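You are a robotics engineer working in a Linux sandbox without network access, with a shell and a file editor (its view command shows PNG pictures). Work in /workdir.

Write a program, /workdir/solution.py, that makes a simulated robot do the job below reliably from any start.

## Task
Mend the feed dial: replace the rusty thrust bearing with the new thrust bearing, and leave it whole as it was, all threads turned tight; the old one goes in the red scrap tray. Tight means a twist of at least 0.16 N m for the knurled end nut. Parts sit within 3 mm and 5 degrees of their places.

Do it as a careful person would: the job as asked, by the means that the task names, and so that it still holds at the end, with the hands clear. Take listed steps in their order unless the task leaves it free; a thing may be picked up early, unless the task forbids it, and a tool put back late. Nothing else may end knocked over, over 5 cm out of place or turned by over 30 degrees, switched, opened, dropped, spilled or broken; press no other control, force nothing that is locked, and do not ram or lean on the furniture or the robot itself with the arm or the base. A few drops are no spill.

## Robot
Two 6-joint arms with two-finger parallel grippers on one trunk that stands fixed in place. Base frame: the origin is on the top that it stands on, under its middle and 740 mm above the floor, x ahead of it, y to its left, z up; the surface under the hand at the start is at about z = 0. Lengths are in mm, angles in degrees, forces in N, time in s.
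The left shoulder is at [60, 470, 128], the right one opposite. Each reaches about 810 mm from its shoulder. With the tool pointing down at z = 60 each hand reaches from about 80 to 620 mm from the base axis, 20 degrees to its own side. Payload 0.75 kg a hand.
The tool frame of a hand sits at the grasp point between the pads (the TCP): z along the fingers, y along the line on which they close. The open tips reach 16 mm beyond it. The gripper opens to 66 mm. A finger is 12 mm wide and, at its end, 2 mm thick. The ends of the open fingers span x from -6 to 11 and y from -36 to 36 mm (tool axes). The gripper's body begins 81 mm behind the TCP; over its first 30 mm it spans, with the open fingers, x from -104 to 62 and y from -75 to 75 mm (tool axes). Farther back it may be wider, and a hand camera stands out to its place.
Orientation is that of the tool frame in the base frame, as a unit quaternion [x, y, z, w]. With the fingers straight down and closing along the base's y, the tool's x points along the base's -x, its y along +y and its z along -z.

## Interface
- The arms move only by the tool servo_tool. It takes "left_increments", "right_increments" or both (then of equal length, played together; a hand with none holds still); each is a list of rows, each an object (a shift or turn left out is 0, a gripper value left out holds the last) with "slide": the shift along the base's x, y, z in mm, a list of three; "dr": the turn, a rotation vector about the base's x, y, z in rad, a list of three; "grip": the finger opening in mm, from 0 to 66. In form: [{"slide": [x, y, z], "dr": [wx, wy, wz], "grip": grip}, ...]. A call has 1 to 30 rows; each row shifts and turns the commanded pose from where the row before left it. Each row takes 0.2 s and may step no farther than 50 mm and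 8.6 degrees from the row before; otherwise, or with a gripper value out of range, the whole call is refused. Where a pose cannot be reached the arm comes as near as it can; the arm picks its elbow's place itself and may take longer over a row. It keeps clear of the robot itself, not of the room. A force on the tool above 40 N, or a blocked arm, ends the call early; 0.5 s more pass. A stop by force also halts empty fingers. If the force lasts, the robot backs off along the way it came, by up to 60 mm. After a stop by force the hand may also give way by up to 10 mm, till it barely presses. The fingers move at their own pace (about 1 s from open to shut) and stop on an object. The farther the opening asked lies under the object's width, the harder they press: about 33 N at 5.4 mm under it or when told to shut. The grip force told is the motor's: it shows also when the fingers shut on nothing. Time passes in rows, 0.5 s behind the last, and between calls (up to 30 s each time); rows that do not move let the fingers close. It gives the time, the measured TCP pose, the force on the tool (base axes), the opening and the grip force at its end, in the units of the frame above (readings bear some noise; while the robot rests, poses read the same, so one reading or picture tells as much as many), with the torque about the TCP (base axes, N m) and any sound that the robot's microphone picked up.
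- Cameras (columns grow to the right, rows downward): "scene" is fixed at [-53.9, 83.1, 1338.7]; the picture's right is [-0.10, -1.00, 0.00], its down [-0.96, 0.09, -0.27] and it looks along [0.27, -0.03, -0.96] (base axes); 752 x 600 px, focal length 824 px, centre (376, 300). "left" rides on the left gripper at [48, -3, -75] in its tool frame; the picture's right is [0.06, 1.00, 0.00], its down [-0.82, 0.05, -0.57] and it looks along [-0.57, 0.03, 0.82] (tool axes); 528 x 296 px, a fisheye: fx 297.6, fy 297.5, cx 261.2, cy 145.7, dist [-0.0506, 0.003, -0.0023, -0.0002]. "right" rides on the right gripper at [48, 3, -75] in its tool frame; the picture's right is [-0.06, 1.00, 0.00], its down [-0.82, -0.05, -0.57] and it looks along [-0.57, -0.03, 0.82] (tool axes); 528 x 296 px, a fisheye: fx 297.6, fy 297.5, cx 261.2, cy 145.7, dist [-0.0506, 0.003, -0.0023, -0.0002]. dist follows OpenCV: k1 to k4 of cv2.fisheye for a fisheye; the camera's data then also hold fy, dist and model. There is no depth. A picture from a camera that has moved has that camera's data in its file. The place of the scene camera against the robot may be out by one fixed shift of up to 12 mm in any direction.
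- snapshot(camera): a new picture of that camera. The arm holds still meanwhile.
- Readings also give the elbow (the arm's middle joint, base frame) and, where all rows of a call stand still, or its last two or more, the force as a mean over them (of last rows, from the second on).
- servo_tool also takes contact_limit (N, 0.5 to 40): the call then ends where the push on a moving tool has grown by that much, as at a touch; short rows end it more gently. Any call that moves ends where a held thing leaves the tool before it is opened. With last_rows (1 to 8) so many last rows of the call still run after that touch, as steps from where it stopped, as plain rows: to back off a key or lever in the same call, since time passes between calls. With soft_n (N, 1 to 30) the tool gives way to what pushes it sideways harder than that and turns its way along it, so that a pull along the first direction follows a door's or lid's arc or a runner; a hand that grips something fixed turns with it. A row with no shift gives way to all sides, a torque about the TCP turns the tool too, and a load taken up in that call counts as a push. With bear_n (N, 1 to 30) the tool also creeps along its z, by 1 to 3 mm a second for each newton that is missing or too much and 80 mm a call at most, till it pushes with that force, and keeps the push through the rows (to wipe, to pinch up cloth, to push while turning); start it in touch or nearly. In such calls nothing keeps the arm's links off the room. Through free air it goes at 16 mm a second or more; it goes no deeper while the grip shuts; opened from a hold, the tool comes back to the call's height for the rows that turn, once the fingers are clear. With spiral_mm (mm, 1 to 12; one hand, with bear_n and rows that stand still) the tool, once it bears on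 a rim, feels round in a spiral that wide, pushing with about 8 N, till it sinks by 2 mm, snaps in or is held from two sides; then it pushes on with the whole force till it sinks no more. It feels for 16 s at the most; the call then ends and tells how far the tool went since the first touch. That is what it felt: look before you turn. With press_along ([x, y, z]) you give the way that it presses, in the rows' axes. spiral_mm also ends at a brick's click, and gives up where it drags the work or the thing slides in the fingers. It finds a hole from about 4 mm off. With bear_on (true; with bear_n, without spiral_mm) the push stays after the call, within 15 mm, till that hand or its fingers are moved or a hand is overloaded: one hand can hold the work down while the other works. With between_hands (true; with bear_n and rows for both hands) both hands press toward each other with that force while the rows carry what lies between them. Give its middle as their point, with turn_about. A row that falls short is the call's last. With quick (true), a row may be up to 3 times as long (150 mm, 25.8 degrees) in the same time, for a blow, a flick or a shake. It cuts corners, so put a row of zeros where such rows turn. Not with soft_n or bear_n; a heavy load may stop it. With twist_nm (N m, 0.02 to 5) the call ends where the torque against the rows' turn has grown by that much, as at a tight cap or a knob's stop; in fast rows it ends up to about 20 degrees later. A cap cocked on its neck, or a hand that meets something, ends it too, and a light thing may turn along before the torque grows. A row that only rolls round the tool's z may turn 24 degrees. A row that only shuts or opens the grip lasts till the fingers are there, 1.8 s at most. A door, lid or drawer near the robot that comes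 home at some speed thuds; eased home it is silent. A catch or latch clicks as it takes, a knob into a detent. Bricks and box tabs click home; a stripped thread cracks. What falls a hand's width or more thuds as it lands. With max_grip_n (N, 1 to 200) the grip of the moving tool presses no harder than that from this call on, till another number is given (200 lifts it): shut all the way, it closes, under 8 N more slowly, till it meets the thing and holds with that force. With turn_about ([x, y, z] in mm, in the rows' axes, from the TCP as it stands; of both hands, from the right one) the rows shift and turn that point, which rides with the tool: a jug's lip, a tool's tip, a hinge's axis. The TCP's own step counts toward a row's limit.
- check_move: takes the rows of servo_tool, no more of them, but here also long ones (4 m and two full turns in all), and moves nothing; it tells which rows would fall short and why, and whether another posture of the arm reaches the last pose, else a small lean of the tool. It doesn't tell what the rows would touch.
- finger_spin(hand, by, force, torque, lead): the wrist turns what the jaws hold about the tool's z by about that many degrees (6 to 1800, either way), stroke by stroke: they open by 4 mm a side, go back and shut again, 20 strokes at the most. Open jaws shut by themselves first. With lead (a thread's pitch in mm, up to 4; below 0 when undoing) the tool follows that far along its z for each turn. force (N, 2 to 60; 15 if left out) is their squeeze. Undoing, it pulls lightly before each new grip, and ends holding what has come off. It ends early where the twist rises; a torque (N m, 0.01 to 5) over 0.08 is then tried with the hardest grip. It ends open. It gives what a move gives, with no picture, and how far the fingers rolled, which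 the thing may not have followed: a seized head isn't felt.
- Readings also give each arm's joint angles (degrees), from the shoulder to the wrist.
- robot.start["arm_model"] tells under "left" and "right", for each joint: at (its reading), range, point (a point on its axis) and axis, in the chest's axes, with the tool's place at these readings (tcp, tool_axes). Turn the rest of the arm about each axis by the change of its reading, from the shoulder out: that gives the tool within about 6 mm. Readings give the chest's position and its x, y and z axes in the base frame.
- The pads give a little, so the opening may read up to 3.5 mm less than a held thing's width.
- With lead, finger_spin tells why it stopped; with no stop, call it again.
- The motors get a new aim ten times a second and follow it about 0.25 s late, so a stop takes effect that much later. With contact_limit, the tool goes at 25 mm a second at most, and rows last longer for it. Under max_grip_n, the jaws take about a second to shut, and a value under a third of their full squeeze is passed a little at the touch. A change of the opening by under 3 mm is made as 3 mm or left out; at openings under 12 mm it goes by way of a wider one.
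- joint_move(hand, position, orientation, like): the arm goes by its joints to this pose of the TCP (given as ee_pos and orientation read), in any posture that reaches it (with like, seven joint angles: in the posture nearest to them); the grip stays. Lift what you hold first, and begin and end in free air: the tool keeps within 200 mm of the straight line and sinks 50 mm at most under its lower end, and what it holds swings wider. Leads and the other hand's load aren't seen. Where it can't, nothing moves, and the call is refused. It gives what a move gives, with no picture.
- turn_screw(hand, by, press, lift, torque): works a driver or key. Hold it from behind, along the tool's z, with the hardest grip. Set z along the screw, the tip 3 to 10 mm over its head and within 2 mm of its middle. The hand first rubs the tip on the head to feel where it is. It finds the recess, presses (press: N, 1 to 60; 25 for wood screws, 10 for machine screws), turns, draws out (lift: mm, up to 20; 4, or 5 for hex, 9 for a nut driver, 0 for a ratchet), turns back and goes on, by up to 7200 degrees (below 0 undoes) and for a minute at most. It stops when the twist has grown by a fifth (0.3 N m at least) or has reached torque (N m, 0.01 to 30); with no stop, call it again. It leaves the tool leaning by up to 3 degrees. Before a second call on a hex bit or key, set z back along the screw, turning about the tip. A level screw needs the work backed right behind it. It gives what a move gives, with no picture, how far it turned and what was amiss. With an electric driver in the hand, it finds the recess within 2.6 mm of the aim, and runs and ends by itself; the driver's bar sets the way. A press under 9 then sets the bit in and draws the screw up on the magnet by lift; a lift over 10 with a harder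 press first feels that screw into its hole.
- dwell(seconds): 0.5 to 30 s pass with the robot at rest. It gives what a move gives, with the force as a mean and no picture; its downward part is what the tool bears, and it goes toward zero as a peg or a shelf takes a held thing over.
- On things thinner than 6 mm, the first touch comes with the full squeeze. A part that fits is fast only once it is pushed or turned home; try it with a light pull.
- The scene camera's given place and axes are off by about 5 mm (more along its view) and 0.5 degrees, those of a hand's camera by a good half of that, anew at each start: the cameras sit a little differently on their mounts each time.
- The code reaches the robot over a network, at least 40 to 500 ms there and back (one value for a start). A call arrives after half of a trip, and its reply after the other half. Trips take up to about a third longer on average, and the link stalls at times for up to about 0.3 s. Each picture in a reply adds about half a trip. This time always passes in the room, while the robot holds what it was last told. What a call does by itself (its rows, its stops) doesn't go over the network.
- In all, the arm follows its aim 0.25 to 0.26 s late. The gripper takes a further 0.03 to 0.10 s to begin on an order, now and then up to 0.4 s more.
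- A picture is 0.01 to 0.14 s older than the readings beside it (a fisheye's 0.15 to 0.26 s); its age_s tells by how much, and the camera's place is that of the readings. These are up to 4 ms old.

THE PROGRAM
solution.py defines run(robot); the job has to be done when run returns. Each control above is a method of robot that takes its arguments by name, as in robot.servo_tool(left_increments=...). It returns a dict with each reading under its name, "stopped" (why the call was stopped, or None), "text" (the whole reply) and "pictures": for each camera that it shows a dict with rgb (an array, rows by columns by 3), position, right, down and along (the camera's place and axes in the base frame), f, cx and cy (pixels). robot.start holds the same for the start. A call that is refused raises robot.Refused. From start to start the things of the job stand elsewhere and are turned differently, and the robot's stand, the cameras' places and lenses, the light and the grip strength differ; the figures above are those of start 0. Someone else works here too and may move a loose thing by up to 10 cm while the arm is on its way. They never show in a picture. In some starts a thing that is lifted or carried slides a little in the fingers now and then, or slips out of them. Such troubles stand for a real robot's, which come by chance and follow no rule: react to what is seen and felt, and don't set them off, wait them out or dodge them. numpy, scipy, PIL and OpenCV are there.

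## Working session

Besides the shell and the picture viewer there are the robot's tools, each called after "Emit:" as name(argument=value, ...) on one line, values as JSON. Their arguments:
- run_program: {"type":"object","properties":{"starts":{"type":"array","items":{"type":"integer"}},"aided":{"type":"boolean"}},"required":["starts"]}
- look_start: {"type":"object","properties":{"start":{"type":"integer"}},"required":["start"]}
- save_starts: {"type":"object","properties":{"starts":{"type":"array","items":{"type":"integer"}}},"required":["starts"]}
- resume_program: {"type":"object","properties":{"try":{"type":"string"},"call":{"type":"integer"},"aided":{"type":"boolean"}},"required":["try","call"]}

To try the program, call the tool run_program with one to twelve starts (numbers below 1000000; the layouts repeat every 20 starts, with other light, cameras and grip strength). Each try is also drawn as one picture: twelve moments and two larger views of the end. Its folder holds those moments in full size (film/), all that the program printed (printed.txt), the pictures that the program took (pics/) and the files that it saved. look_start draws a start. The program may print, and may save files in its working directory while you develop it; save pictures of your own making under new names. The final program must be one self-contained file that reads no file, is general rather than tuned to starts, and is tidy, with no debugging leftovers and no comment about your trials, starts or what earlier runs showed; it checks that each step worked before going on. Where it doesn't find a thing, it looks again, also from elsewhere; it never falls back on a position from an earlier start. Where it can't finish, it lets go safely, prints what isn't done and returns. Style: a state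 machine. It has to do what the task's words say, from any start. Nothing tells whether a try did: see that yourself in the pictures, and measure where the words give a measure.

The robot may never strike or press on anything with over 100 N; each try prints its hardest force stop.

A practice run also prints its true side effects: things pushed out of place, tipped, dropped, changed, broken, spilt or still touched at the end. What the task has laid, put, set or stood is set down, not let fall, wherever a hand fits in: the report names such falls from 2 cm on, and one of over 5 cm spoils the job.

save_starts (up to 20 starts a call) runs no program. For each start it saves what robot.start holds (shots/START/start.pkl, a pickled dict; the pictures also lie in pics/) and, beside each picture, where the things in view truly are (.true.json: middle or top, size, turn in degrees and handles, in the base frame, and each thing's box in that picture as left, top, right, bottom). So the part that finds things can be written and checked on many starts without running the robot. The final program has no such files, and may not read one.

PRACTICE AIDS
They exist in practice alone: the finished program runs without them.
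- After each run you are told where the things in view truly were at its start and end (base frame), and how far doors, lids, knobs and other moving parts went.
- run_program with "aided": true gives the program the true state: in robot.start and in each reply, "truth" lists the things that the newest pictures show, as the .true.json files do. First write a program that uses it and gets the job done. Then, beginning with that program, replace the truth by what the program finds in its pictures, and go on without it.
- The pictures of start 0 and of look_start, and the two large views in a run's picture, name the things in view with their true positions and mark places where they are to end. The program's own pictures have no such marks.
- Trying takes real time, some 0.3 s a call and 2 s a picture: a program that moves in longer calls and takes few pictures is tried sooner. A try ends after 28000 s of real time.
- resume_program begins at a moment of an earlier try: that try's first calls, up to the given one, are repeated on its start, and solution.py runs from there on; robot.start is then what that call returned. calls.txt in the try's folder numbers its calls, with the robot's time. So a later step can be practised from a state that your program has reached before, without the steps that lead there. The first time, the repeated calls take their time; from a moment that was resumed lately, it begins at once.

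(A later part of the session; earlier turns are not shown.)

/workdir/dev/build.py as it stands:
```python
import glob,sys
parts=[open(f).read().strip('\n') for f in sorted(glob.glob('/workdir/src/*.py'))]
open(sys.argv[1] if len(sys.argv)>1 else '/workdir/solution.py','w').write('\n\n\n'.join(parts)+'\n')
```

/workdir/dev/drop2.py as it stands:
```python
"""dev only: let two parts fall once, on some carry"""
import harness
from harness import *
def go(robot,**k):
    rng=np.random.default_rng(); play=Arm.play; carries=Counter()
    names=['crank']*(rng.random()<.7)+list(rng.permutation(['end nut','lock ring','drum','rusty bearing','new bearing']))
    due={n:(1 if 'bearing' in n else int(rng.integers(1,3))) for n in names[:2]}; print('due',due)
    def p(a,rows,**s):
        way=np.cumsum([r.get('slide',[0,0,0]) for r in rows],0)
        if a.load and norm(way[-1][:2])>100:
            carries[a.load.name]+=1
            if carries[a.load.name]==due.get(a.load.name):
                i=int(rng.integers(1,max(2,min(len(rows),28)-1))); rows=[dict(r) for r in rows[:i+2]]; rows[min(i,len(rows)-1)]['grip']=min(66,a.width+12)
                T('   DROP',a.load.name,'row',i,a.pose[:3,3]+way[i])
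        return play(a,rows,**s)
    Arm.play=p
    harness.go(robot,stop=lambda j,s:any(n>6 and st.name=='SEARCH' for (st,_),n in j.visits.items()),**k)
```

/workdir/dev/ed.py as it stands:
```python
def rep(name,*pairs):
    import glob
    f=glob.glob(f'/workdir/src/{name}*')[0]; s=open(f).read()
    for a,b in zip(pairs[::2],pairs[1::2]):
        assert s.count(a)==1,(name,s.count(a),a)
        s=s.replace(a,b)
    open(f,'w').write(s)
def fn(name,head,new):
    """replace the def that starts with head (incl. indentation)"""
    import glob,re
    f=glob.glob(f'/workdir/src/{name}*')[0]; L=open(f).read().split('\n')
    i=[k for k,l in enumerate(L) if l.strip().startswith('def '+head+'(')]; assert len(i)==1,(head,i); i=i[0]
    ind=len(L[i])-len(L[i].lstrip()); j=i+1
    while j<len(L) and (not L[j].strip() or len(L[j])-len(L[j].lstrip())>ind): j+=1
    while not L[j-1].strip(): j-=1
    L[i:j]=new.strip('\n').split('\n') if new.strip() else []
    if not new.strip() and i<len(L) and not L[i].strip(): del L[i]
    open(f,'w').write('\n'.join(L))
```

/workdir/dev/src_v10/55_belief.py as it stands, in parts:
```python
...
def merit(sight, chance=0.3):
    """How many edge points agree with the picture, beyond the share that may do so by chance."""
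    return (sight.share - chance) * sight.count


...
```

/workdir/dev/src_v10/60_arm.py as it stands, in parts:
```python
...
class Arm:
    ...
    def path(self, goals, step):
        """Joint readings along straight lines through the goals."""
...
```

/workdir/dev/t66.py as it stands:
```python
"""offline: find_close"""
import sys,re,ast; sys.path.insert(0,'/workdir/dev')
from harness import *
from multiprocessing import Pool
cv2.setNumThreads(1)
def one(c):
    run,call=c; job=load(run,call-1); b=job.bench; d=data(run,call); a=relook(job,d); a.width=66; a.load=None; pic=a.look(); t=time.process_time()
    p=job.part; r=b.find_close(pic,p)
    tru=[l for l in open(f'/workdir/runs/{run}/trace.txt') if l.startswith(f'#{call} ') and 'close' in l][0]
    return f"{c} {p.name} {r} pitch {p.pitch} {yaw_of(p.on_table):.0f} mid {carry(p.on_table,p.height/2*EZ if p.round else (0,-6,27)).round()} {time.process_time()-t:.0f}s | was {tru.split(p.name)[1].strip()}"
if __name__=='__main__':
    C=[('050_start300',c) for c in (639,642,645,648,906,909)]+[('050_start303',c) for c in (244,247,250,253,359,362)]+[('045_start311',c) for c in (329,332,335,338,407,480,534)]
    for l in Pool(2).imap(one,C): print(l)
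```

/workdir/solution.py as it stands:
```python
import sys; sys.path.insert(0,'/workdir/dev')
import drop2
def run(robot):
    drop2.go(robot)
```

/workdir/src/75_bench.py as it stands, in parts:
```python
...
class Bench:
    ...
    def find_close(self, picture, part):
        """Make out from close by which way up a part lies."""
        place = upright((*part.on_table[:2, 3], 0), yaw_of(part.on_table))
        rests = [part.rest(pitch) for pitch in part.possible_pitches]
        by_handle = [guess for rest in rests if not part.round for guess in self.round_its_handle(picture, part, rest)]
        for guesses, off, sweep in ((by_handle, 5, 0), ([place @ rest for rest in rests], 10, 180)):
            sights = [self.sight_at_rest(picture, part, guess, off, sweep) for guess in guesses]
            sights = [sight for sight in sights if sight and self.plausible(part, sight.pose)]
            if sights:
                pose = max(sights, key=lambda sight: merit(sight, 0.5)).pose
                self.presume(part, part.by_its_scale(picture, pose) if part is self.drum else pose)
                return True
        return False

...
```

```bash
cd /workdir && cp -r src dev/src_v11 && python - <<'E'
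import sys; sys.path.insert(0,'dev')
from ed import *
rep('75',"key=lambda sight: merit(sight, 0.5)).pose","key=lambda sight: merit(sight, 0.5 if part.round else 0.3)).pose")
E
time python dev/t66.py
```

```text
('050_start300', 639) crank False pitch 0 -0 mid [ 405. -152.   27.] 53s | was False TABLE pitch 0 [ 404.94 -145.86    0.  ] -0 ([410.0, -106.0, 14.0], 42.0, 90)
('050_start300', 642) crank True pitch 90 133 mid [ 410. -105.   14.] 17s | was True TABLE pitch 90 [ 424.3  -129.24   14.8 ] 133 ([410.0, -106.0, 14.0], 42.0, 90)
('050_start300', 645) crank True pitch 90 134 mid [ 409. -106.   14.] 19s | was True TABLE pitch -90 [497.38 -70.03  14.8 ] -50 ([410.0, -106.0, 14.0], 42.0, 90)
('050_start300', 648) crank True pitch 90 132 mid [ 408. -105.   14.] 32s | was False TABLE pitch -90 [497.38 -70.03  14.8 ] -50 ([410.0, -106.0, 14.0], 42.0, 90)
('050_start300', 906) crank True pitch 90 132 mid [ 407. -107.   14.] 18s | was True TABLE pitch -90 [494.19 -68.43  14.8 ] -49 ([410.0, -106.0, 14.0], 42.0, 90)
('050_start300', 909) crank True pitch 90 135 mid [ 408. -106.   14.] 19s | was True TABLE pitch -90 [496.3  -69.76  14.8 ] -50 ([410.0, -106.0, 14.0], 42.0, 90)
('050_start303', 244) drum True pitch 0 -0 mid [ 306. -110.   11.] 9s | was True TABLE pitch 90 [ 299.89 -119.9    27.85] 61 ([305.0, -111.0, 18.0], -92.0, 15)
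('050_start303', 247) drum True pitch 0 -0 mid [ 305. -111.   11.] 9s | was False TABLE pitch 90 [ 299.89 -119.9    27.85] 61 ([305.0, -111.0, 18.0], -92.0, 15)
('050_start303', 250) drum True pitch 0 -0 mid [ 306. -110.   11.] 9s | was False TABLE pitch 90 [ 299.89 -119.9    27.85] 61 ([305.0, -111.0, 18.0], -92.0, 15)
('050_start303', 253) drum True pitch 0 -0 mid [ 305. -111.   11.] 9s | was False TABLE pitch 90 [ 299.89 -119.9    27.85] 61 ([305.0, -111.0, 18.0], -92.0, 15)
('050_start303', 359) drum True pitch 0 -0 mid [ 306. -112.   11.] 9s | was True TABLE pitch 90 [ 309.22 -104.23   27.85] -111 ([305.0, -111.0, 18.0], -92.0, 15)
('050_start303', 362) drum True pitch 0 -0 mid [ 306. -112.   11.] 9s | was True TABLE pitch 90 [ 315.09 -107.01   27.85] -156 ([305.0, -111.0, 18.0], -92.0, 15)
('045_start311', 329) rusty bearing True pitch 0 28 mid [206. -28.   6.] 7s | was True TABLE pitch 90 [204.1 -26.4  17. ] -82 None
('045_start311', 332) rusty bearing True pitch 0 28 mid [206. -29.   6.] 7s | was True TABLE pitch 90 [200.84 -35.05  17.  ] 65 None
('045_start311', 335) rusty bearing True pitch 90 -54 mid [208. -33.  17.] 6s | was True TABLE pitch 90 [204.93 -28.5   17.  ] -54 None
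('045_start311', 338) rusty bearing True pitch 0 28 mid [205. -28.   6.] 7s | was True TABLE pitch 0 [208.31 -28.56   0.  ] -54 None
('045_start311', 407) rusty bearing True pitch 90 128 mid [408. 163.  21.] 7s | was True TRAY pitch 90 [411.44 158.6   21.  ] 128 None
('045_start311', 480) rusty bearing True pitch 90 86 mid [274. 332.  17.] 6s | was True TABLE pitch 90 [273.26 325.51  17.  ] 86 None
('045_start311', 534) rusty bearing True pitch 90 -112 mid [425. 209.  17.] 7s | was True TABLE pitch 90 [427.14 215.02  17.  ] -112 None
real	2m17.934s
user	4m16.244s
sys	0m3.451s
```

```bash
cd /workdir && python dev/build.py && python dev/names.py solution.py; cp solution.py dev/solution_051.py; grep -n "truth\|open(\|pickle\|import " solution.py; wc -l solution.py
```

```text
undefined set()
unused {'give_up', 'pull_off', 'score', 'identify', 'note_scale', 'align', 'put_on', 'pick_up', 'survey', 'tighten', 'inspect', 'unscrew', 'search', 'choose', 'scrap'}
unknown attrs {'T'}
long [] 2050 lines
7:from collections import Counter, namedtuple
8:from contextlib import suppress
9:from enum import Enum, auto
10:from itertools import islice
12:import cv2
13:import numpy as np
14:from numpy.linalg import norm
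15:from scipy.ndimage import gaussian_filter1d
16:from scipy.spatial.transform import Rotation
2049 solution.py
```

```bash
cd /workdir && time python dev/t65.py
```

```text
040_start129 125 end nut ([553.0, -1871.0, -726.0], 9.0, 90) right true inf []
040_start306 178 crank ([368.0, -86.0, 143.0], -106.0, 0) right true inf [(129, [568.0, -392.0]), (335, [421.0, 38.0]), (795, [725.0, 402.0])]
040_start306 181 crank ([368.0, -86.0, 143.0], -106.0, 0) scene true inf [(91, [501.0, -32.0]), (134, [472.0, -5.0]), (302, [491.0, -40.0])]
042_start302 178 crank ([386.0, -468.0, 14.0], 43.0, 90) right true inf [(804, [702.0, 368.0])]
042_start302 181 crank ([386.0, -468.0, 14.0], 43.0, 90) scene true inf [(409, [462.0, -434.0])]
042_start302 190 crank ([386.0, -468.0, 14.0], 43.0, 90) right true inf [(500, [411.0, 154.0])]
042_start302 193 crank ([386.0, -468.0, 14.0], 43.0, 90) right true inf []
042_start307 193 crank ([191.0, -390.0, 14.0], 59.0, 90) right true inf []
042_start307 199 crank ([191.0, -390.0, 14.0], 59.0, 90) right true inf []
042_start307 205 crank ([191.0, -390.0, 14.0], 59.0, 90) right true inf [(569, [289.0, 243.0])]
042_start310 166 end nut ([62.0, 21.0, 14.0], 143.0, 90) right true inf []
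042_start310 172 end nut ([62.0, 21.0, 14.0], 143.0, 90) right true inf []
042_start315 142 end nut ([-2318.0, -321.0, -727.0], -105.0, 45) left true inf []
042_start315 145 end nut ([-2318.0, -321.0, -727.0], -105.0, 45) scene true inf []
042_start315 148 end nut ([-2318.0, -321.0, -727.0], -105.0, 45) left true inf []
042_start315 151 end nut ([-2318.0, -321.0, -727.0], -105.0, 45) left true inf []
042_start315 154 end nut ([-2318.0, -321.0, -727.0], -105.0, 45) left true inf []
042_start315 157 end nut ([-2318.0, -321.0, -727.0], -105.0, 45) left true inf []
042_start319 140 end nut ([224.0, -234.0, 9.0], -118.0, 180) right true inf []
48 with true 29 false 36 false first 6
real	1m36.724s
user	3m4.688s
sys	0m5.700s
```

Emit:
run_program(starts=[328,329,330,331,332,333,334,335,336,337,338,339], aided=false)

```text
start 328: the program ran to its end; ended at 1104 s after 777 calls; force stops 0; side effects: none; picture: runs/051_start328/film.png
truly, at the start (base frame, mm): new thrust bearing middle [171.0, 119.0, 6.0], turned -171.0 degrees; graduated drum middle [320.0, -80.0, 93.0], turned -90.0 degrees; black lock ring middle [320.0, -80.0, 110.0], turned -90.0 degrees; ball crank middle [320.0, -86.0, 143.0], turned -90.0 degrees; knurled end nut middle [320.0, -80.0, 144.0], turned -90.0 degrees; rusty thrust bearing middle [320.0, -80.0, 76.0], turned -90.0 degrees; red scrap tray top [303.0, 117.0, 4.0], turned 80.0 degrees; red scrap tray middle [303.0, 117.0, 13.0], turned -100.0 degrees; feed dial leaflet middle [536.0, -87.0, 133.0], turned -93.0 degrees; blue twist drill middle [250.0, 341.0, 30.0], turned -90.0 degrees; bronze reducing sleeve middle [388.0, 341.0, 30.0], turned -90.0 degrees; red bar stop middle [259.0, 397.0, 30.0],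 turned -90.0 degrees; bronze reducing sleeve middle [388.0, 397.0, 30.0], turned -90.0 degrees
truly, at the end (base frame, mm): new thrust bearing middle [320.0, -80.0, 76.0], turned 169.0 degrees; graduated drum middle [320.0, -80.0, 93.0], turned -90.0 degrees; black lock ring middle [320.0, -80.0, 110.0], turned -91.0 degrees; ball crank middle [320.0, -86.0, 143.0], turned -90.0 degrees; knurled end nut middle [320.0, -80.0, 144.0], turned 14.0 degrees; rusty thrust bearing middle [300.0, 118.0, 10.0], turned 1.0 degrees; red scrap tray top [303.0, 117.0, 4.0], turned 80.0 degrees; green countersink middle [259.0, 453.0, 30.0], turned -90.0 degrees; yellow center drill middle [260.0, 509.0, 30.0], turned -90.0 degrees; blue twist drill middle [250.0, 341.0, 30.0], turned -90.0 degrees; tooling board middle [305.0, 425.0, 15.0], turned -90.0 degrees; bronze reducing sleeve middle [388.0, 453.0, 30.0], turned -90.0 degrees; bronze reducing sleeve middle [388.0, 397.0, 30.0], turned -90.0 degrees; bronze reducing sleeve middle [388.0, 341.0, 30.0], turned -90.0 degrees
PULL_OFF: the crank has slipped out of the fingers
The feed dial has its new bearing, the nut is tight, and the old bearing is in the tray.

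start 329: the program ran to its end; ended at 1048 s after 714 calls; force stops 0; side effects: none; picture: runs/051_start329/film.png
truly, at the start (base frame, mm): new thrust bearing middle [299.0, -82.0, 6.0], turned 66.0 degrees; graduated drum middle [370.0, -30.0, 93.0], turned -90.0 degrees; black lock ring middle [370.0, -30.0, 110.0], turned -90.0 degrees; ball crank middle [370.0, -36.0, 143.0], turned -90.0 degrees; knurled end nut middle [370.0, -30.0, 144.0], turned -90.0 degrees; red scrap tray top [149.0, 41.0, 4.0], turned -122.0 degrees; red scrap tray middle [149.0, 41.0, 13.0], turned 58.0 degrees; feed dial leaflet middle [582.0, -8.0, 133.0], turned -78.0 degrees; blue twist drill middle [300.0, 391.0, 30.0], turned -90.0 degrees
truly, at the end (base frame, mm): new thrust bearing middle [370.0, -30.0, 76.0], turned 36.0 degrees; graduated drum middle [370.0, -30.0, 93.0], turned -90.0 degrees; black lock ring middle [370.0, -30.0, 110.0], turned -90.0 degrees; ball crank middle [370.0, -36.0, 143.0], turned -90.0 degrees; knurled end nut middle [370.0, -30.0, 144.0], turned -94.0 degrees; rusty thrust bearing middle [147.0, 42.0, 10.0], turned -10.0 degrees; red scrap tray top [148.0, 39.0, 4.0], turned -122.0 degrees; red bar stop middle [309.0, 447.0, 30.0], turned -90.0 degrees; blue twist drill middle [300.0, 391.0, 30.0], turned -90.0 degrees; green countersink middle [309.0, 503.0, 30.0], turned -90.0 degrees; yellow center drill middle [310.0, 559.0, 30.0], turned -90.0 degrees; tooling board middle [355.0, 475.0, 15.0], turned -90.0 degrees; bronze reducing sleeve middle [438.0, 447.0, 30.0], turned -90.0 degrees; bronze reducing sleeve middle [438.0, 391.0, 30.0], turned -90.0 degrees; bronze reducing sleeve middle [438.0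, 503.0, 30.0], turned -90.0 degrees; bronze reducing sleeve middle [438.0, 559.0, 30.0], turned -90.0 degrees
PICK_UP: the crank has slipped out of the fingers
The feed dial has its new bearing, the nut is tight, and the old bearing is in the tray.

start 330: the program ran to its end; ended at 1017 s after 755 calls; force stops 0; side effects: none; picture: runs/051_start330/film.png
truly, at the start (base frame, mm): new thrust bearing middle [202.0, 66.0, 6.0], turned 152.0 degrees; graduated drum middle [320.0, -30.0, 93.0], turned -90.0 degrees; black lock ring middle [320.0, -30.0, 110.0], turned -90.0 degrees; ball crank middle [320.0, -36.0, 143.0], turned -90.0 degrees; knurled end nut middle [320.0, -30.0, 144.0], turned -90.0 degrees; rusty thrust bearing middle [320.0, -30.0, 76.0], turned -90.0 degrees; red scrap tray top [391.0, 215.0, 4.0], turned 98.0 degrees; feed dial leaflet middle [509.0, -136.0, 133.0], turned -81.0 degrees; red scrap tray middle [391.0, 215.0, 13.0], turned -82.0 degrees; blue twist drill middle [250.0, 391.0, 30.0], turned -90.0 degrees; bronze reducing sleeve middle [388.0, 391.0, 30.0], turned -90.0 degrees; red bar stop middle [259.0, 447.0, 30.0], turned -90.0 degrees; bronze reducing sleeve middle [388.0, 447.0, 30.0], turned -90.0 degrees
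truly, at the end (base frame, mm): new thrust bearing middle [320.0, -30.0, 76.0], turned 136.0 degrees; graduated drum middle [320.0, -30.0, 93.0], turned -89.0 degrees; black lock ring middle [320.0, -30.0, 110.0], turned -90.0 degrees; ball crank middle [320.0, -36.0, 143.0], turned -90.0 degrees; knurled end nut middle [320.0, -30.0, 144.0], turned 10.0 degrees; rusty thrust bearing middle [398.0, 218.0, 10.0], turned 0.0 degrees; red scrap tray top [391.0, 215.0, 4.0], turned 98.0 degrees; red bar stop middle [259.0, 447.0, 30.0], turned -90.0 degrees; blue twist drill middle [250.0, 391.0, 30.0], turned -90.0 degrees; green countersink middle [259.0, 503.0, 30.0], turned -90.0 degrees; yellow center drill middle [261.0, 559.0, 30.0], turned -90.0 degrees; tooling board middle [305.0, 475.0, 15.0], turned -90.0 degrees; bronze reducing sleeve middle [388.0, 447.0, 30.0], turned -90.0 degrees; bronze reducing sleeve middle [388.0, 391.0, 30.0], turned -90.0 degrees; bronze reducing sleeve middle [388.0, 503.0, 30.0], turned -90.0 degrees; bronze reducing sleeve middle [388.0, 559.0, 30.0], turned -90.0 degrees
SCRAP: the tray is not where it was
SCRAP: the tray is not where it was
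The feed dial has its new bearing, the nut is tight, and the old bearing is in the tray.

start 331: the program ran to its end; ended at 1189 s after 696 calls; force stops 0; side effects: none; picture: runs/051_start331/film.png
truly, at the start (base frame, mm): new thrust bearing middle [238.0, -48.0, 6.0], turned -35.0 degrees; graduated drum middle [370.0, -80.0, 93.0], turned -90.0 degrees; black lock ring middle [370.0, -80.0, 110.0], turned -90.0 degrees; ball crank middle [370.0, -86.0, 143.0], turned -90.0 degrees; knurled end nut middle [370.0, -80.0, 144.0], turned -90.0 degrees; rusty thrust bearing middle [370.0, -80.0, 76.0], turned -90.0 degrees; red scrap tray top [387.0, 163.0, 4.0], turned 69.0 degrees; green countersink middle [309.0, 453.0, 30.0], turned -90.0 degrees; yellow center drill middle [311.0, 509.0, 30.0], turned -90.0 degrees; red bar stop middle [309.0, 397.0, 30.0], turned -90.0 degrees; blue twist drill middle [300.0, 341.0, 30.0], turned -90.0 degrees; bronze reducing sleeve middle [438.0, 453.0, 30.0], turned -90.0 degrees; bronze reducing sleeve middle [438.0, 509.0, 30.0], turned -90.0 degrees; tooling board middle [355.0, 425.0, 15.0], turned -90.0 degrees; bronze reducing sleeve middle [438.0, 397.0, 30.0], turned -90.0 degrees; bronze reducing sleeve middle [438.0, 341.0, 30.0], turned -90.0 degrees
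truly, at the end (base frame, mm): graduated drum middle [370.0, -80.0, 93.0], turned -90.0 degrees; black lock ring middle [370.0, -80.0, 110.0], turned -91.0 degrees; ball crank middle [370.0, -86.0, 143.0], turned -90.0 degrees; knurled end nut middle [370.0, -80.0, 144.0], turned 3.0 degrees; rusty thrust bearing middle [388.0, 161.0, 10.0], turned -15.0 degrees; red scrap tray top [387.0, 163.0, 4.0], turned 69.0 degrees; green countersink middle [309.0, 453.0, 30.0], turned -90.0 degrees; red bar stop middle [309.0, 397.0, 30.0], turned -90.0 degrees; yellow center drill middle [311.0, 509.0, 30.0], turned -90.0 degrees; blue twist drill middle [300.0, 341.0, 30.0], turned -90.0 degrees; tooling board middle [355.0, 425.0, 15.0], turned -90.0 degrees; bronze reducing sleeve middle [438.0, 453.0, 30.0], turned -90.0 degrees; bronze reducing sleeve middle [438.0, 397.0, 30.0], turned -90.0 degrees; bronze reducing sleeve middle [438.0, 509.0, 30.0], turned -90.0 degrees; bronze reducing sleeve middle [438.0, 341.0, 30.0], turned -90.0 degrees; red scrap tray middle [387.0, 163.0, 13.0], turned -111.0 degrees
PULL_OFF: the lock ring has slipped out of the fingers
The feed dial has its new bearing, the nut is tight, and the old bearing is in the tray.

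start 332: the program ran to its end; ended at 1064 s after 733 calls; force stops 0; side effects: none; picture: runs/051_start332/film.png
truly, at the start (base frame, mm): new thrust bearing middle [320.0, -26.0, 6.0], turned -163.0 degrees; graduated drum middle [370.0, -130.0, 93.0], turned -90.0 degrees; black lock ring middle [370.0, -130.0, 110.0], turned -90.0 degrees; ball crank middle [370.0, -136.0, 143.0], turned -90.0 degrees; knurled end nut middle [370.0, -130.0, 144.0], turned -90.0 degrees; red scrap tray top [406.0, 109.0, 4.0], turned 124.0 degrees; red scrap tray middle [406.0, 109.0, 13.0], turned -56.0 degrees; blue twist drill middle [300.0, 291.0, 30.0], turned -90.0 degrees; bronze reducing sleeve middle [438.0, 291.0, 30.0], turned -90.0 degrees; red bar stop middle [309.0, 347.0, 30.0], turned -90.0 degrees; bronze reducing sleeve middle [438.0, 347.0, 30.0], turned -90.0 degrees; feed dial leaflet middle [641.0, -186.0, 133.0], turned -97.0 degrees; green countersink middle [309.0, 403.0, 30.0], turned -90.0 degrees; tooling board middle [355.0, 375.0, 15.0], turned -90.0 degrees
truly, at the end (base frame, mm): graduated drum middle [370.0, -130.0, 93.0], turned -90.0 degrees; black lock ring middle [370.0, -130.0, 110.0], turned -90.0 degrees; ball crank middle [370.0, -136.0, 143.0], turned -90.0 degrees; knurled end nut middle [370.0, -130.0, 144.0], turned 1.0 degrees; rusty thrust bearing middle [407.0, 107.0, 10.0], turned 30.0 degrees; red scrap tray top [406.0, 109.0, 4.0], turned 124.0 degrees; green countersink middle [309.0, 403.0, 30.0], turned -90.0 degrees; yellow center drill middle [311.0, 459.0, 30.0], turned -90.0 degrees; red bar stop middle [309.0, 347.0, 30.0], turned -90.0 degrees; blue twist drill middle [300.0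, 291.0, 30.0], turned -90.0 degrees; tooling board middle [355.0, 375.0, 15.0], turned -90.0 degrees; bronze reducing sleeve middle [438.0, 403.0, 30.0], turned -90.0 degrees; bronze reducing sleeve middle [438.0, 347.0, 30.0], turned -90.0 degrees; bronze reducing sleeve middle [438.0, 291.0, 30.0], turned -90.0 degrees
PARK: the drum has slipped out of the fingers
The feed dial has its new bearing, the nut is tight, and the old bearing is in the tray.

start 333: the program ran to its end; ended at 1020 s after 646 calls; force stops 0; side effects: none; picture: runs/051_start333/film.png
truly, at the start (base frame, mm): new thrust bearing middle [222.0, -217.0, 6.0], turned -21.0 degrees; graduated drum middle [320.0, -180.0, 93.0], turned -90.0 degrees; black lock ring middle [320.0, -180.0, 110.0], turned -90.0 degrees; ball crank middle [320.0, -186.0, 143.0], turned -90.0 degrees; knurled end nut middle [320.0, -180.0, 144.0], turned -90.0 degrees; rusty thrust bearing middle [320.0, -180.0, 76.0], turned -90.0 degrees; red scrap tray top [325.0, -39.0, 4.0], turned 15.0 degrees; yellow center drill middle [260.0, 409.0, 30.0], turned -90.0 degrees; bronze reducing sleeve middle [388.0, 409.0, 30.0], turned -90.0 degrees; green countersink middle [259.0, 353.0, 30.0], turned -90.0 degrees; bronze reducing sleeve middle [388.0, 353.0, 30.0], turned -90.0 degrees; red bar stop middle [259.0, 297.0, 30.0], turned -90.0 degrees; tooling board middle [305.0, 325.0, 15.0], turned -90.0 degrees; bronze reducing sleeve middle [388.0, 297.0, 30.0], turned -90.0 degrees; blue twist drill middle [250.0, 241.0, 30.0], turned -90.0 degrees; bronze reducing sleeve middle [388.0, 241.0, 30.0], turned -90.0 degrees
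truly, at the end (base frame, mm): new thrust bearing middle [320.0, -180.0, 76.0], turned -142.0 degrees; graduated drum middle [320.0, -180.0, 93.0], turned -90.0 degrees; black lock ring middle [320.0, -180.0, 110.0], turned -90.0 degrees; ball crank middle [320.0, -186.0, 143.0], turned -90.0 degrees; knurled end nut middle [320.0, -180.0, 144.0], turned -10.0 degrees; rusty thrust bearing middle [327.0, -39.0, 10.0], turned -30.0 degrees; red scrap tray top [325.0, -39.0, 4.0], turned 15.0 degrees; yellow center drill middle [260.0, 409.0, 30.0], turned -90.0 degrees; green countersink middle [259.0, 353.0, 30.0], turned -90.0 degrees; red bar stop middle [259.0, 297.0, 30.0], turned -90.0 degrees; bronze reducing sleeve middle [388.0, 409.0, 30.0], turned -90.0 degrees; bronze reducing sleeve middle [388.0, 353.0, 30.0], turned -90.0 degrees; tooling board middle [305.0, 325.0, 15.0], turned -90.0 degrees; blue twist drill middle [250.0, 241.0, 30.0], turned -90.0 degrees; bronze reducing sleeve middle [388.0, 297.0, 30.0], turned -90.0 degrees; bronze reducing sleeve middle [388.0, 241.0, 30.0], turned -90.0 degrees
The feed dial has its new bearing, the nut is tight, and the old bearing is in the tray.

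start 334: the program ran to its end; ended at 1011 s after 667 calls; force stops 0; side effects: none; picture: runs/051_start334/film.png
truly, at the start (base frame, mm): new thrust bearing middle [262.0, -106.0, 6.0], turned 51.0 degrees; graduated drum middle [370.0, -130.0, 93.0], turned -90.0 degrees; black lock ring middle [370.0, -130.0, 110.0], turned -90.0 degrees; ball crank middle [370.0, -136.0, 143.0], turned -90.0 degrees; knurled end nut middle [370.0, -130.0, 144.0], turned -90.0 degrees; rusty thrust bearing middle [370.0, -130.0, 76.0], turned -90.0 degrees; red scrap tray top [424.0, 95.0, 4.0], turned -157.0 degrees; yellow center drill middle [310.0, 459.0, 30.0], turned -90.0 degrees; green countersink middle [309.0, 403.0, 30.0], turned -90.0 degrees; red bar stop middle [309.0, 347.0, 30.0], turned -90.0 degrees; bronze reducing sleeve middle [438.0, 459.0, 30.0], turned -90.0 degrees; bronze reducing sleeve middle [438.0, 403.0, 30.0], turned -90.0 degrees; tooling board middle [355.0, 375.0, 15.0], turned -90.0 degrees; blue twist drill middle [300.0, 291.0, 30.0], turned -90.0 degrees; bronze reducing sleeve middle [438.0, 347.0, 30.0], turned -90.0 degrees; bronze reducing sleeve middle [438.0, 291.0, 30.0], turned -90.0 degrees
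truly, at the end (base frame, mm): new thrust bearing middle [370.0, -130.0, 76.0], turned -39.0 degrees; graduated drum middle [370.0, -130.0, 93.0], turned -91.0 degrees; black lock ring middle [370.0, -130.0, 110.0], turned -90.0 degrees; ball crank middle [370.0, -136.0, 143.0], turned -90.0 degrees; knurled end nut middle [370.0, -130.0, 144.0], turned 2.0 degrees; rusty thrust bearing middle [424.0, 96.0, 10.0], turned -1.0 degrees; red scrap tray top [424.0, 95.0, 4.0], turned -157.0 degrees; green countersink middle [309.0, 403.0, 30.0], turned -90.0 degrees; yellow center drill middle [310.0, 459.0, 30.0], turned -90.0 degrees; red bar stop middle [309.0, 347.0, 30.0], turned -90.0 degrees; blue twist drill middle [300.0, 291.0, 30.0], turned -90.0 degrees; tooling board middle [355.0, 375.0, 15.0], turned -90.0 degrees; bronze reducing sleeve middle [438.0, 403.0, 30.0], turned -90.0 degrees; bronze reducing sleeve middle [438.0, 347.0, 30.0], turned -90.0 degrees; bronze reducing sleeve middle [438.0, 291.0, 30.0], turned -90.0 degrees
The feed dial has its new bearing, the nut is tight, and the old bearing is in the tray.

start 335: the program ran to its end; ended at 1048 s after 668 calls; force stops 0; side effects: none; picture: runs/051_start335/film.png
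truly, at the start (base frame, mm): new thrust bearing middle [269.0, 108.0, 6.0], turned 29.0 degrees; graduated drum middle [320.0, 20.0, 93.0], turned -90.0 degrees; black lock ring middle [320.0, 20.0, 110.0], turned -90.0 degrees; ball crank middle [320.0, 14.0, 143.0], turned -90.0 degrees; knurled end nut middle [320.0, 20.0, 144.0], turned -90.0 degrees; rusty thrust bearing middle [320.0, 20.0, 76.0], turned -90.0 degrees; red scrap tray top [395.0, 181.0, 4.0], turned 69.0 degrees; red scrap tray middle [395.0, 181.0, 13.0], turned -111.0 degrees; blue twist drill middle [250.0, 441.0, 30.0], turned -90.0 degrees; bronze reducing sleeve middle [388.0, 441.0, 30.0], turned -90.0 degrees; red bar stop middle [259.0, 497.0, 30.0], turned -90.0 degrees; feed dial leaflet middle [585.0, -29.0, 133.0], turned -89.0 degrees; bronze reducing sleeve middle [388.0, 497.0, 30.0], turned -90.0 degrees
truly, at the end (base frame, mm): graduated drum middle [320.0, 20.0, 93.0], turned -90.0 degrees; black lock ring middle [320.0, 20.0, 110.0], turned -98.0 degrees; ball crank middle [320.0, 14.0, 143.0], turned -90.0 degrees; knurled end nut middle [320.0, 20.0, 144.0], turned -14.0 degrees; rusty thrust bearing middle [394.0, 183.0, 10.0], turned -45.0 degrees; red scrap tray top [395.0, 181.0, 4.0], turned 69.0 degrees; blue twist drill middle [250.0, 441.0, 30.0], turned -90.0 degrees; red bar stop middle [259.0, 497.0, 30.0], turned -90.0 degrees; bronze reducing sleeve middle [388.0, 441.0, 30.0], turned -90.0 degrees; bronze reducing sleeve middle [388.0, 497.0, 30.0], turned -90.0 degrees; tooling board middle [305.0, 525.0, 15.0], turned -90.0 degrees; bronze reducing sleeve middle [388.0, 553.0, 30.0], turned -90.0 degrees; red scrap tray middle [395.0, 181.0,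 13.0], turned -111.0 degrees
The feed dial has its new bearing, the nut is tight, and the old bearing is in the tray.

start 336: the program ran to its end; ended at 1316 s after 741 calls; force stops 0; side effects: none; picture: runs/051_start336/film.png
truly, at the start (base frame, mm): new thrust bearing middle [269.0, 3.0, 6.0], turned -60.0 degrees; graduated drum middle [370.0, -30.0, 93.0], turned -90.0 degrees; black lock ring middle [370.0, -30.0, 110.0], turned -90.0 degrees; ball crank middle [370.0, -36.0, 143.0], turned -90.0 degrees; knurled end nut middle [370.0, -30.0, 144.0], turned -90.0 degrees; red scrap tray top [323.0, 147.0, 4.0], turned -110.0 degrees; red scrap tray middle [323.0, 147.0, 13.0], turned 70.0 degrees; blue twist drill middle [300.0, 391.0, 30.0], turned -90.0 degrees; feed dial leaflet middle [604.0, 78.0, 133.0], turned -93.0 degrees; bronze reducing sleeve middle [438.0, 391.0, 30.0], turned -90.0 degrees; red bar stop middle [309.0, 447.0, 30.0], turned -90.0 degrees; bronze reducing sleeve middle [438.0, 447.0, 30.0], turned -90.0 degrees; tooling board middle [355.0, 475.0, 15.0], turned -90.0 degrees; green countersink middle [309.0, 503.0, 30.0], turned -90.0 degrees
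truly, at the end (base frame, mm): new thrust bearing middle [370.0, -30.0, 76.0], turned -135.0 degrees; graduated drum middle [370.0, -30.0, 93.0], turned -90.0 degrees; black lock ring middle [370.0, -30.0, 110.0], turned -90.0 degrees; ball crank middle [370.0, -36.0, 143.0], turned -90.0 degrees; knurled end nut middle [370.0, -30.0, 144.0], turned 10.0 degrees; rusty thrust bearing middle [322.0, 146.0, 10.0], turned -30.0 degrees; red scrap tray top [323.0, 147.0, 4.0], turned -110.0 degrees; red bar stop middle [309.0, 447.0, 30.0], turned -90.0 degrees; blue twist drill middle [300.0, 391.0, 30.0], turned -90.0 degrees; green countersink middle [309.0, 503.0, 30.0], turned -90.0 degrees; tooling board middle [355.0, 475.0, 15.0], turned -90.0 degrees; bronze reducing sleeve middle [438.0, 447.0, 30.0], turned -90.0 degrees; bronze reducing sleeve middle [438.0, 391.0, 30.0], turned -90.0 degrees; red scrap tray middle [323.0, 147.0, 13.0], turned 70.0 degrees
PICK_UP: the drum is not seen where it was
The feed dial has its new bearing, the nut is tight, and the old bearing is in the tray.

start 337: the program ran to its end; ended at 1044 s after 733 calls; force stops 0; side effects: none; picture: runs/051_start337/film.png
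truly, at the start (base frame, mm): new thrust bearing middle [463.0, -43.0, 6.0], turned -151.0 degrees; graduated drum middle [370.0, -130.0, 93.0], turned -90.0 degrees; black lock ring middle [370.0, -130.0, 110.0], turned -90.0 degrees; ball crank middle [370.0, -136.0, 143.0], turned -90.0 degrees; knurled end nut middle [370.0, -130.0, 144.0], turned -90.0 degrees; rusty thrust bearing middle [370.0, -130.0, 76.0], turned -90.0 degrees; red scrap tray top [442.0, 112.0, 4.0], turned 68.0 degrees; yellow center drill middle [310.0, 459.0, 30.0], turned -90.0 degrees; green countersink middle [309.0, 403.0, 30.0], turned -90.0 degrees; red bar stop middle [309.0, 347.0, 30.0], turned -90.0 degrees; bronze reducing sleeve middle [438.0, 459.0, 30.0], turned -90.0 degrees; bronze reducing sleeve middle [438.0, 403.0, 30.0], turned -90.0 degrees; tooling board middle [355.0, 375.0, 15.0], turned -90.0 degrees; bronze reducing sleeve middle [438.0, 347.0, 30.0], turned -90.0 degrees; blue twist drill middle [300.0, 291.0, 30.0], turned -90.0 degrees; bronze reducing sleeve middle [438.0, 291.0, 30.0], turned -90.0 degrees
truly, at the end (base frame, mm): new thrust bearing middle [370.0, -130.0, 76.0], turned -166.0 degrees; graduated drum middle [370.0, -130.0, 93.0], turned -89.0 degrees; black lock ring middle [370.0, -130.0, 110.0], turned -90.0 degrees; ball crank middle [370.0, -136.0, 143.0], turned -90.0 degrees; knurled end nut middle [370.0, -130.0, 144.0], turned 0.0 degrees; rusty thrust bearing middle [441.0, 113.0, 10.0], turned -30.0 degrees; red scrap tray top [442.0, 112.0, 4.0], turned 68.0 degrees; green countersink middle [309.0, 403.0, 30.0], turned -90.0 degrees; yellow center drill middle [310.0, 459.0, 30.0], turned -90.0 degrees; red bar stop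 middle [309.0, 347.0, 30.0], turned -90.0 degrees; blue twist drill middle [300.0, 291.0, 30.0], turned -90.0 degrees; tooling board middle [355.0, 375.0, 15.0], turned -90.0 degrees; bronze reducing sleeve middle [438.0, 459.0, 30.0], turned -90.0 degrees; bronze reducing sleeve middle [438.0, 403.0, 30.0], turned -90.0 degrees; bronze reducing sleeve middle [438.0, 347.0, 30.0], turned -90.0 degrees; bronze reducing sleeve middle [438.0, 291.0, 30.0], turned -90.0 degrees
PUT_ON: the drum has slipped out of the fingers
The feed dial has its new bearing, the nut is tight, and the old bearing is in the tray.

start 338: the program ran to its end; ended at 1200 s after 725 calls; force stops 0; side effects: none; picture: runs/051_start338/film.png
truly, at the start (base frame, mm): new thrust bearing middle [390.0, 81.0, 6.0], turned 93.0 degrees; graduated drum middle [370.0, -30.0, 93.0], turned -90.0 degrees; black lock ring middle [370.0, -30.0, 110.0], turned -90.0 degrees; ball crank middle [370.0, -36.0, 143.0], turned -90.0 degrees; knurled end nut middle [370.0, -30.0, 144.0], turned -90.0 degrees; red scrap tray top [269.0, 125.0, 4.0], turned 40.0 degrees; red scrap tray middle [269.0, 125.0, 13.0], turned -140.0 degrees; feed dial leaflet middle [587.0, -120.0, 133.0], turned -83.0 degrees; blue twist drill middle [300.0, 391.0, 30.0], turned -90.0 degrees; bronze reducing sleeve middle [438.0, 391.0, 30.0], turned -90.0 degrees
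truly, at the end (base frame, mm): new thrust bearing middle [370.0, -30.0, 76.0], turned -86.0 degrees; graduated drum middle [370.0, -30.0, 93.0], turned -90.0 degrees; black lock ring middle [370.0, -30.0, 110.0], turned -90.0 degrees; ball crank middle [370.0, -36.0, 143.0], turned -90.0 degrees; knurled end nut middle [370.0, -30.0, 144.0], turned 28.0 degrees; rusty thrust bearing middle [267.0, 127.0, 10.0], turned -75.0 degrees; red scrap tray top [269.0, 125.0, 4.0], turned 40.0 degrees; red bar stop middle [309.0, 447.0, 30.0], turned -90.0 degrees; blue twist drill middle [300.0, 391.0, 30.0], turned -90.0 degrees; tooling board middle [355.0, 475.0, 15.0], turned -90.0 degrees; bronze reducing sleeve middle [438.0, 391.0, 30.0], turned -90.0 degrees; red scrap tray middle [269.0, 125.0, 13.0], turned -140.0 degrees
The feed dial has its new bearing, the nut is tight, and the old bearing is in the tray.

start 339: the program ran to its end; ended at 1287 s after 749 calls; force stops 0; side effects: none; picture: runs/051_start339/film.png
truly, at the start (base frame, mm): new thrust bearing middle [293.0, 19.0, 6.0], turned 177.0 degrees; graduated drum middle [370.0, -80.0, 93.0], turned -90.0 degrees; black lock ring middle [370.0, -80.0, 110.0], turned -90.0 degrees; ball crank middle [370.0, -86.0, 143.0], turned -90.0 degrees; knurled end nut middle [370.0, -80.0, 144.0], turned -90.0 degrees; red scrap tray top [241.0, 165.0, 4.0], turned -45.0 degrees; red scrap tray middle [241.0, 165.0, 13.0], turned 135.0 degrees; feed dial leaflet middle [571.0, -137.0, 133.0], turned -99.0 degrees; blue twist drill middle [300.0, 341.0, 30.0], turned -90.0 degrees; bronze reducing sleeve middle [438.0, 341.0, 30.0], turned -90.0 degrees; red bar stop middle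 [309.0, 397.0, 30.0], turned -90.0 degrees; bronze reducing sleeve middle [438.0, 397.0, 30.0], turned -90.0 degrees
truly, at the end (base frame, mm): new thrust bearing middle [370.0, -80.0, 76.0], turned 132.0 degrees; graduated drum middle [370.0, -80.0, 93.0], turned -90.0 degrees; black lock ring middle [370.0, -80.0, 110.0], turned -90.0 degrees; ball crank middle [370.0, -86.0, 143.0], turned -90.0 degrees; knurled end nut middle [370.0, -80.0, 144.0], turned 5.0 degrees; rusty thrust bearing middle [241.0, 164.0, 10.0], turned -120.0 degrees; red scrap tray top [241.0, 165.0, 4.0], turned -45.0 degrees; green countersink middle [309.0, 453.0, 30.0], turned -90.0 degrees; red bar stop middle [309.0, 397.0, 30.0], turned -90.0 degrees; yellow center drill middle [311.0, 509.0, 30.0], turned -90.0 degrees; blue twist drill middle [300.0, 341.0, 30.0], turned -90.0 degrees; tooling board middle [355.0, 425.0, 15.0], turned -90.0 degrees; bronze reducing sleeve middle [438.0, 453.0, 30.0], turned -90.0 degrees; bronze reducing sleeve middle [438.0, 397.0, 30.0], turned -90.0 degrees; bronze reducing sleeve middle [438.0, 509.0, 30.0], turned -90.0 degrees; bronze reducing sleeve middle [438.0, 341.0, 30.0], turned -90.0 degrees
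IDENTIFY: the new bearing is not seen from close by
IDENTIFY: the new bearing is not seen from close by
The feed dial has its new bearing, the nut is tight, and the old bearing is in the tray.
```

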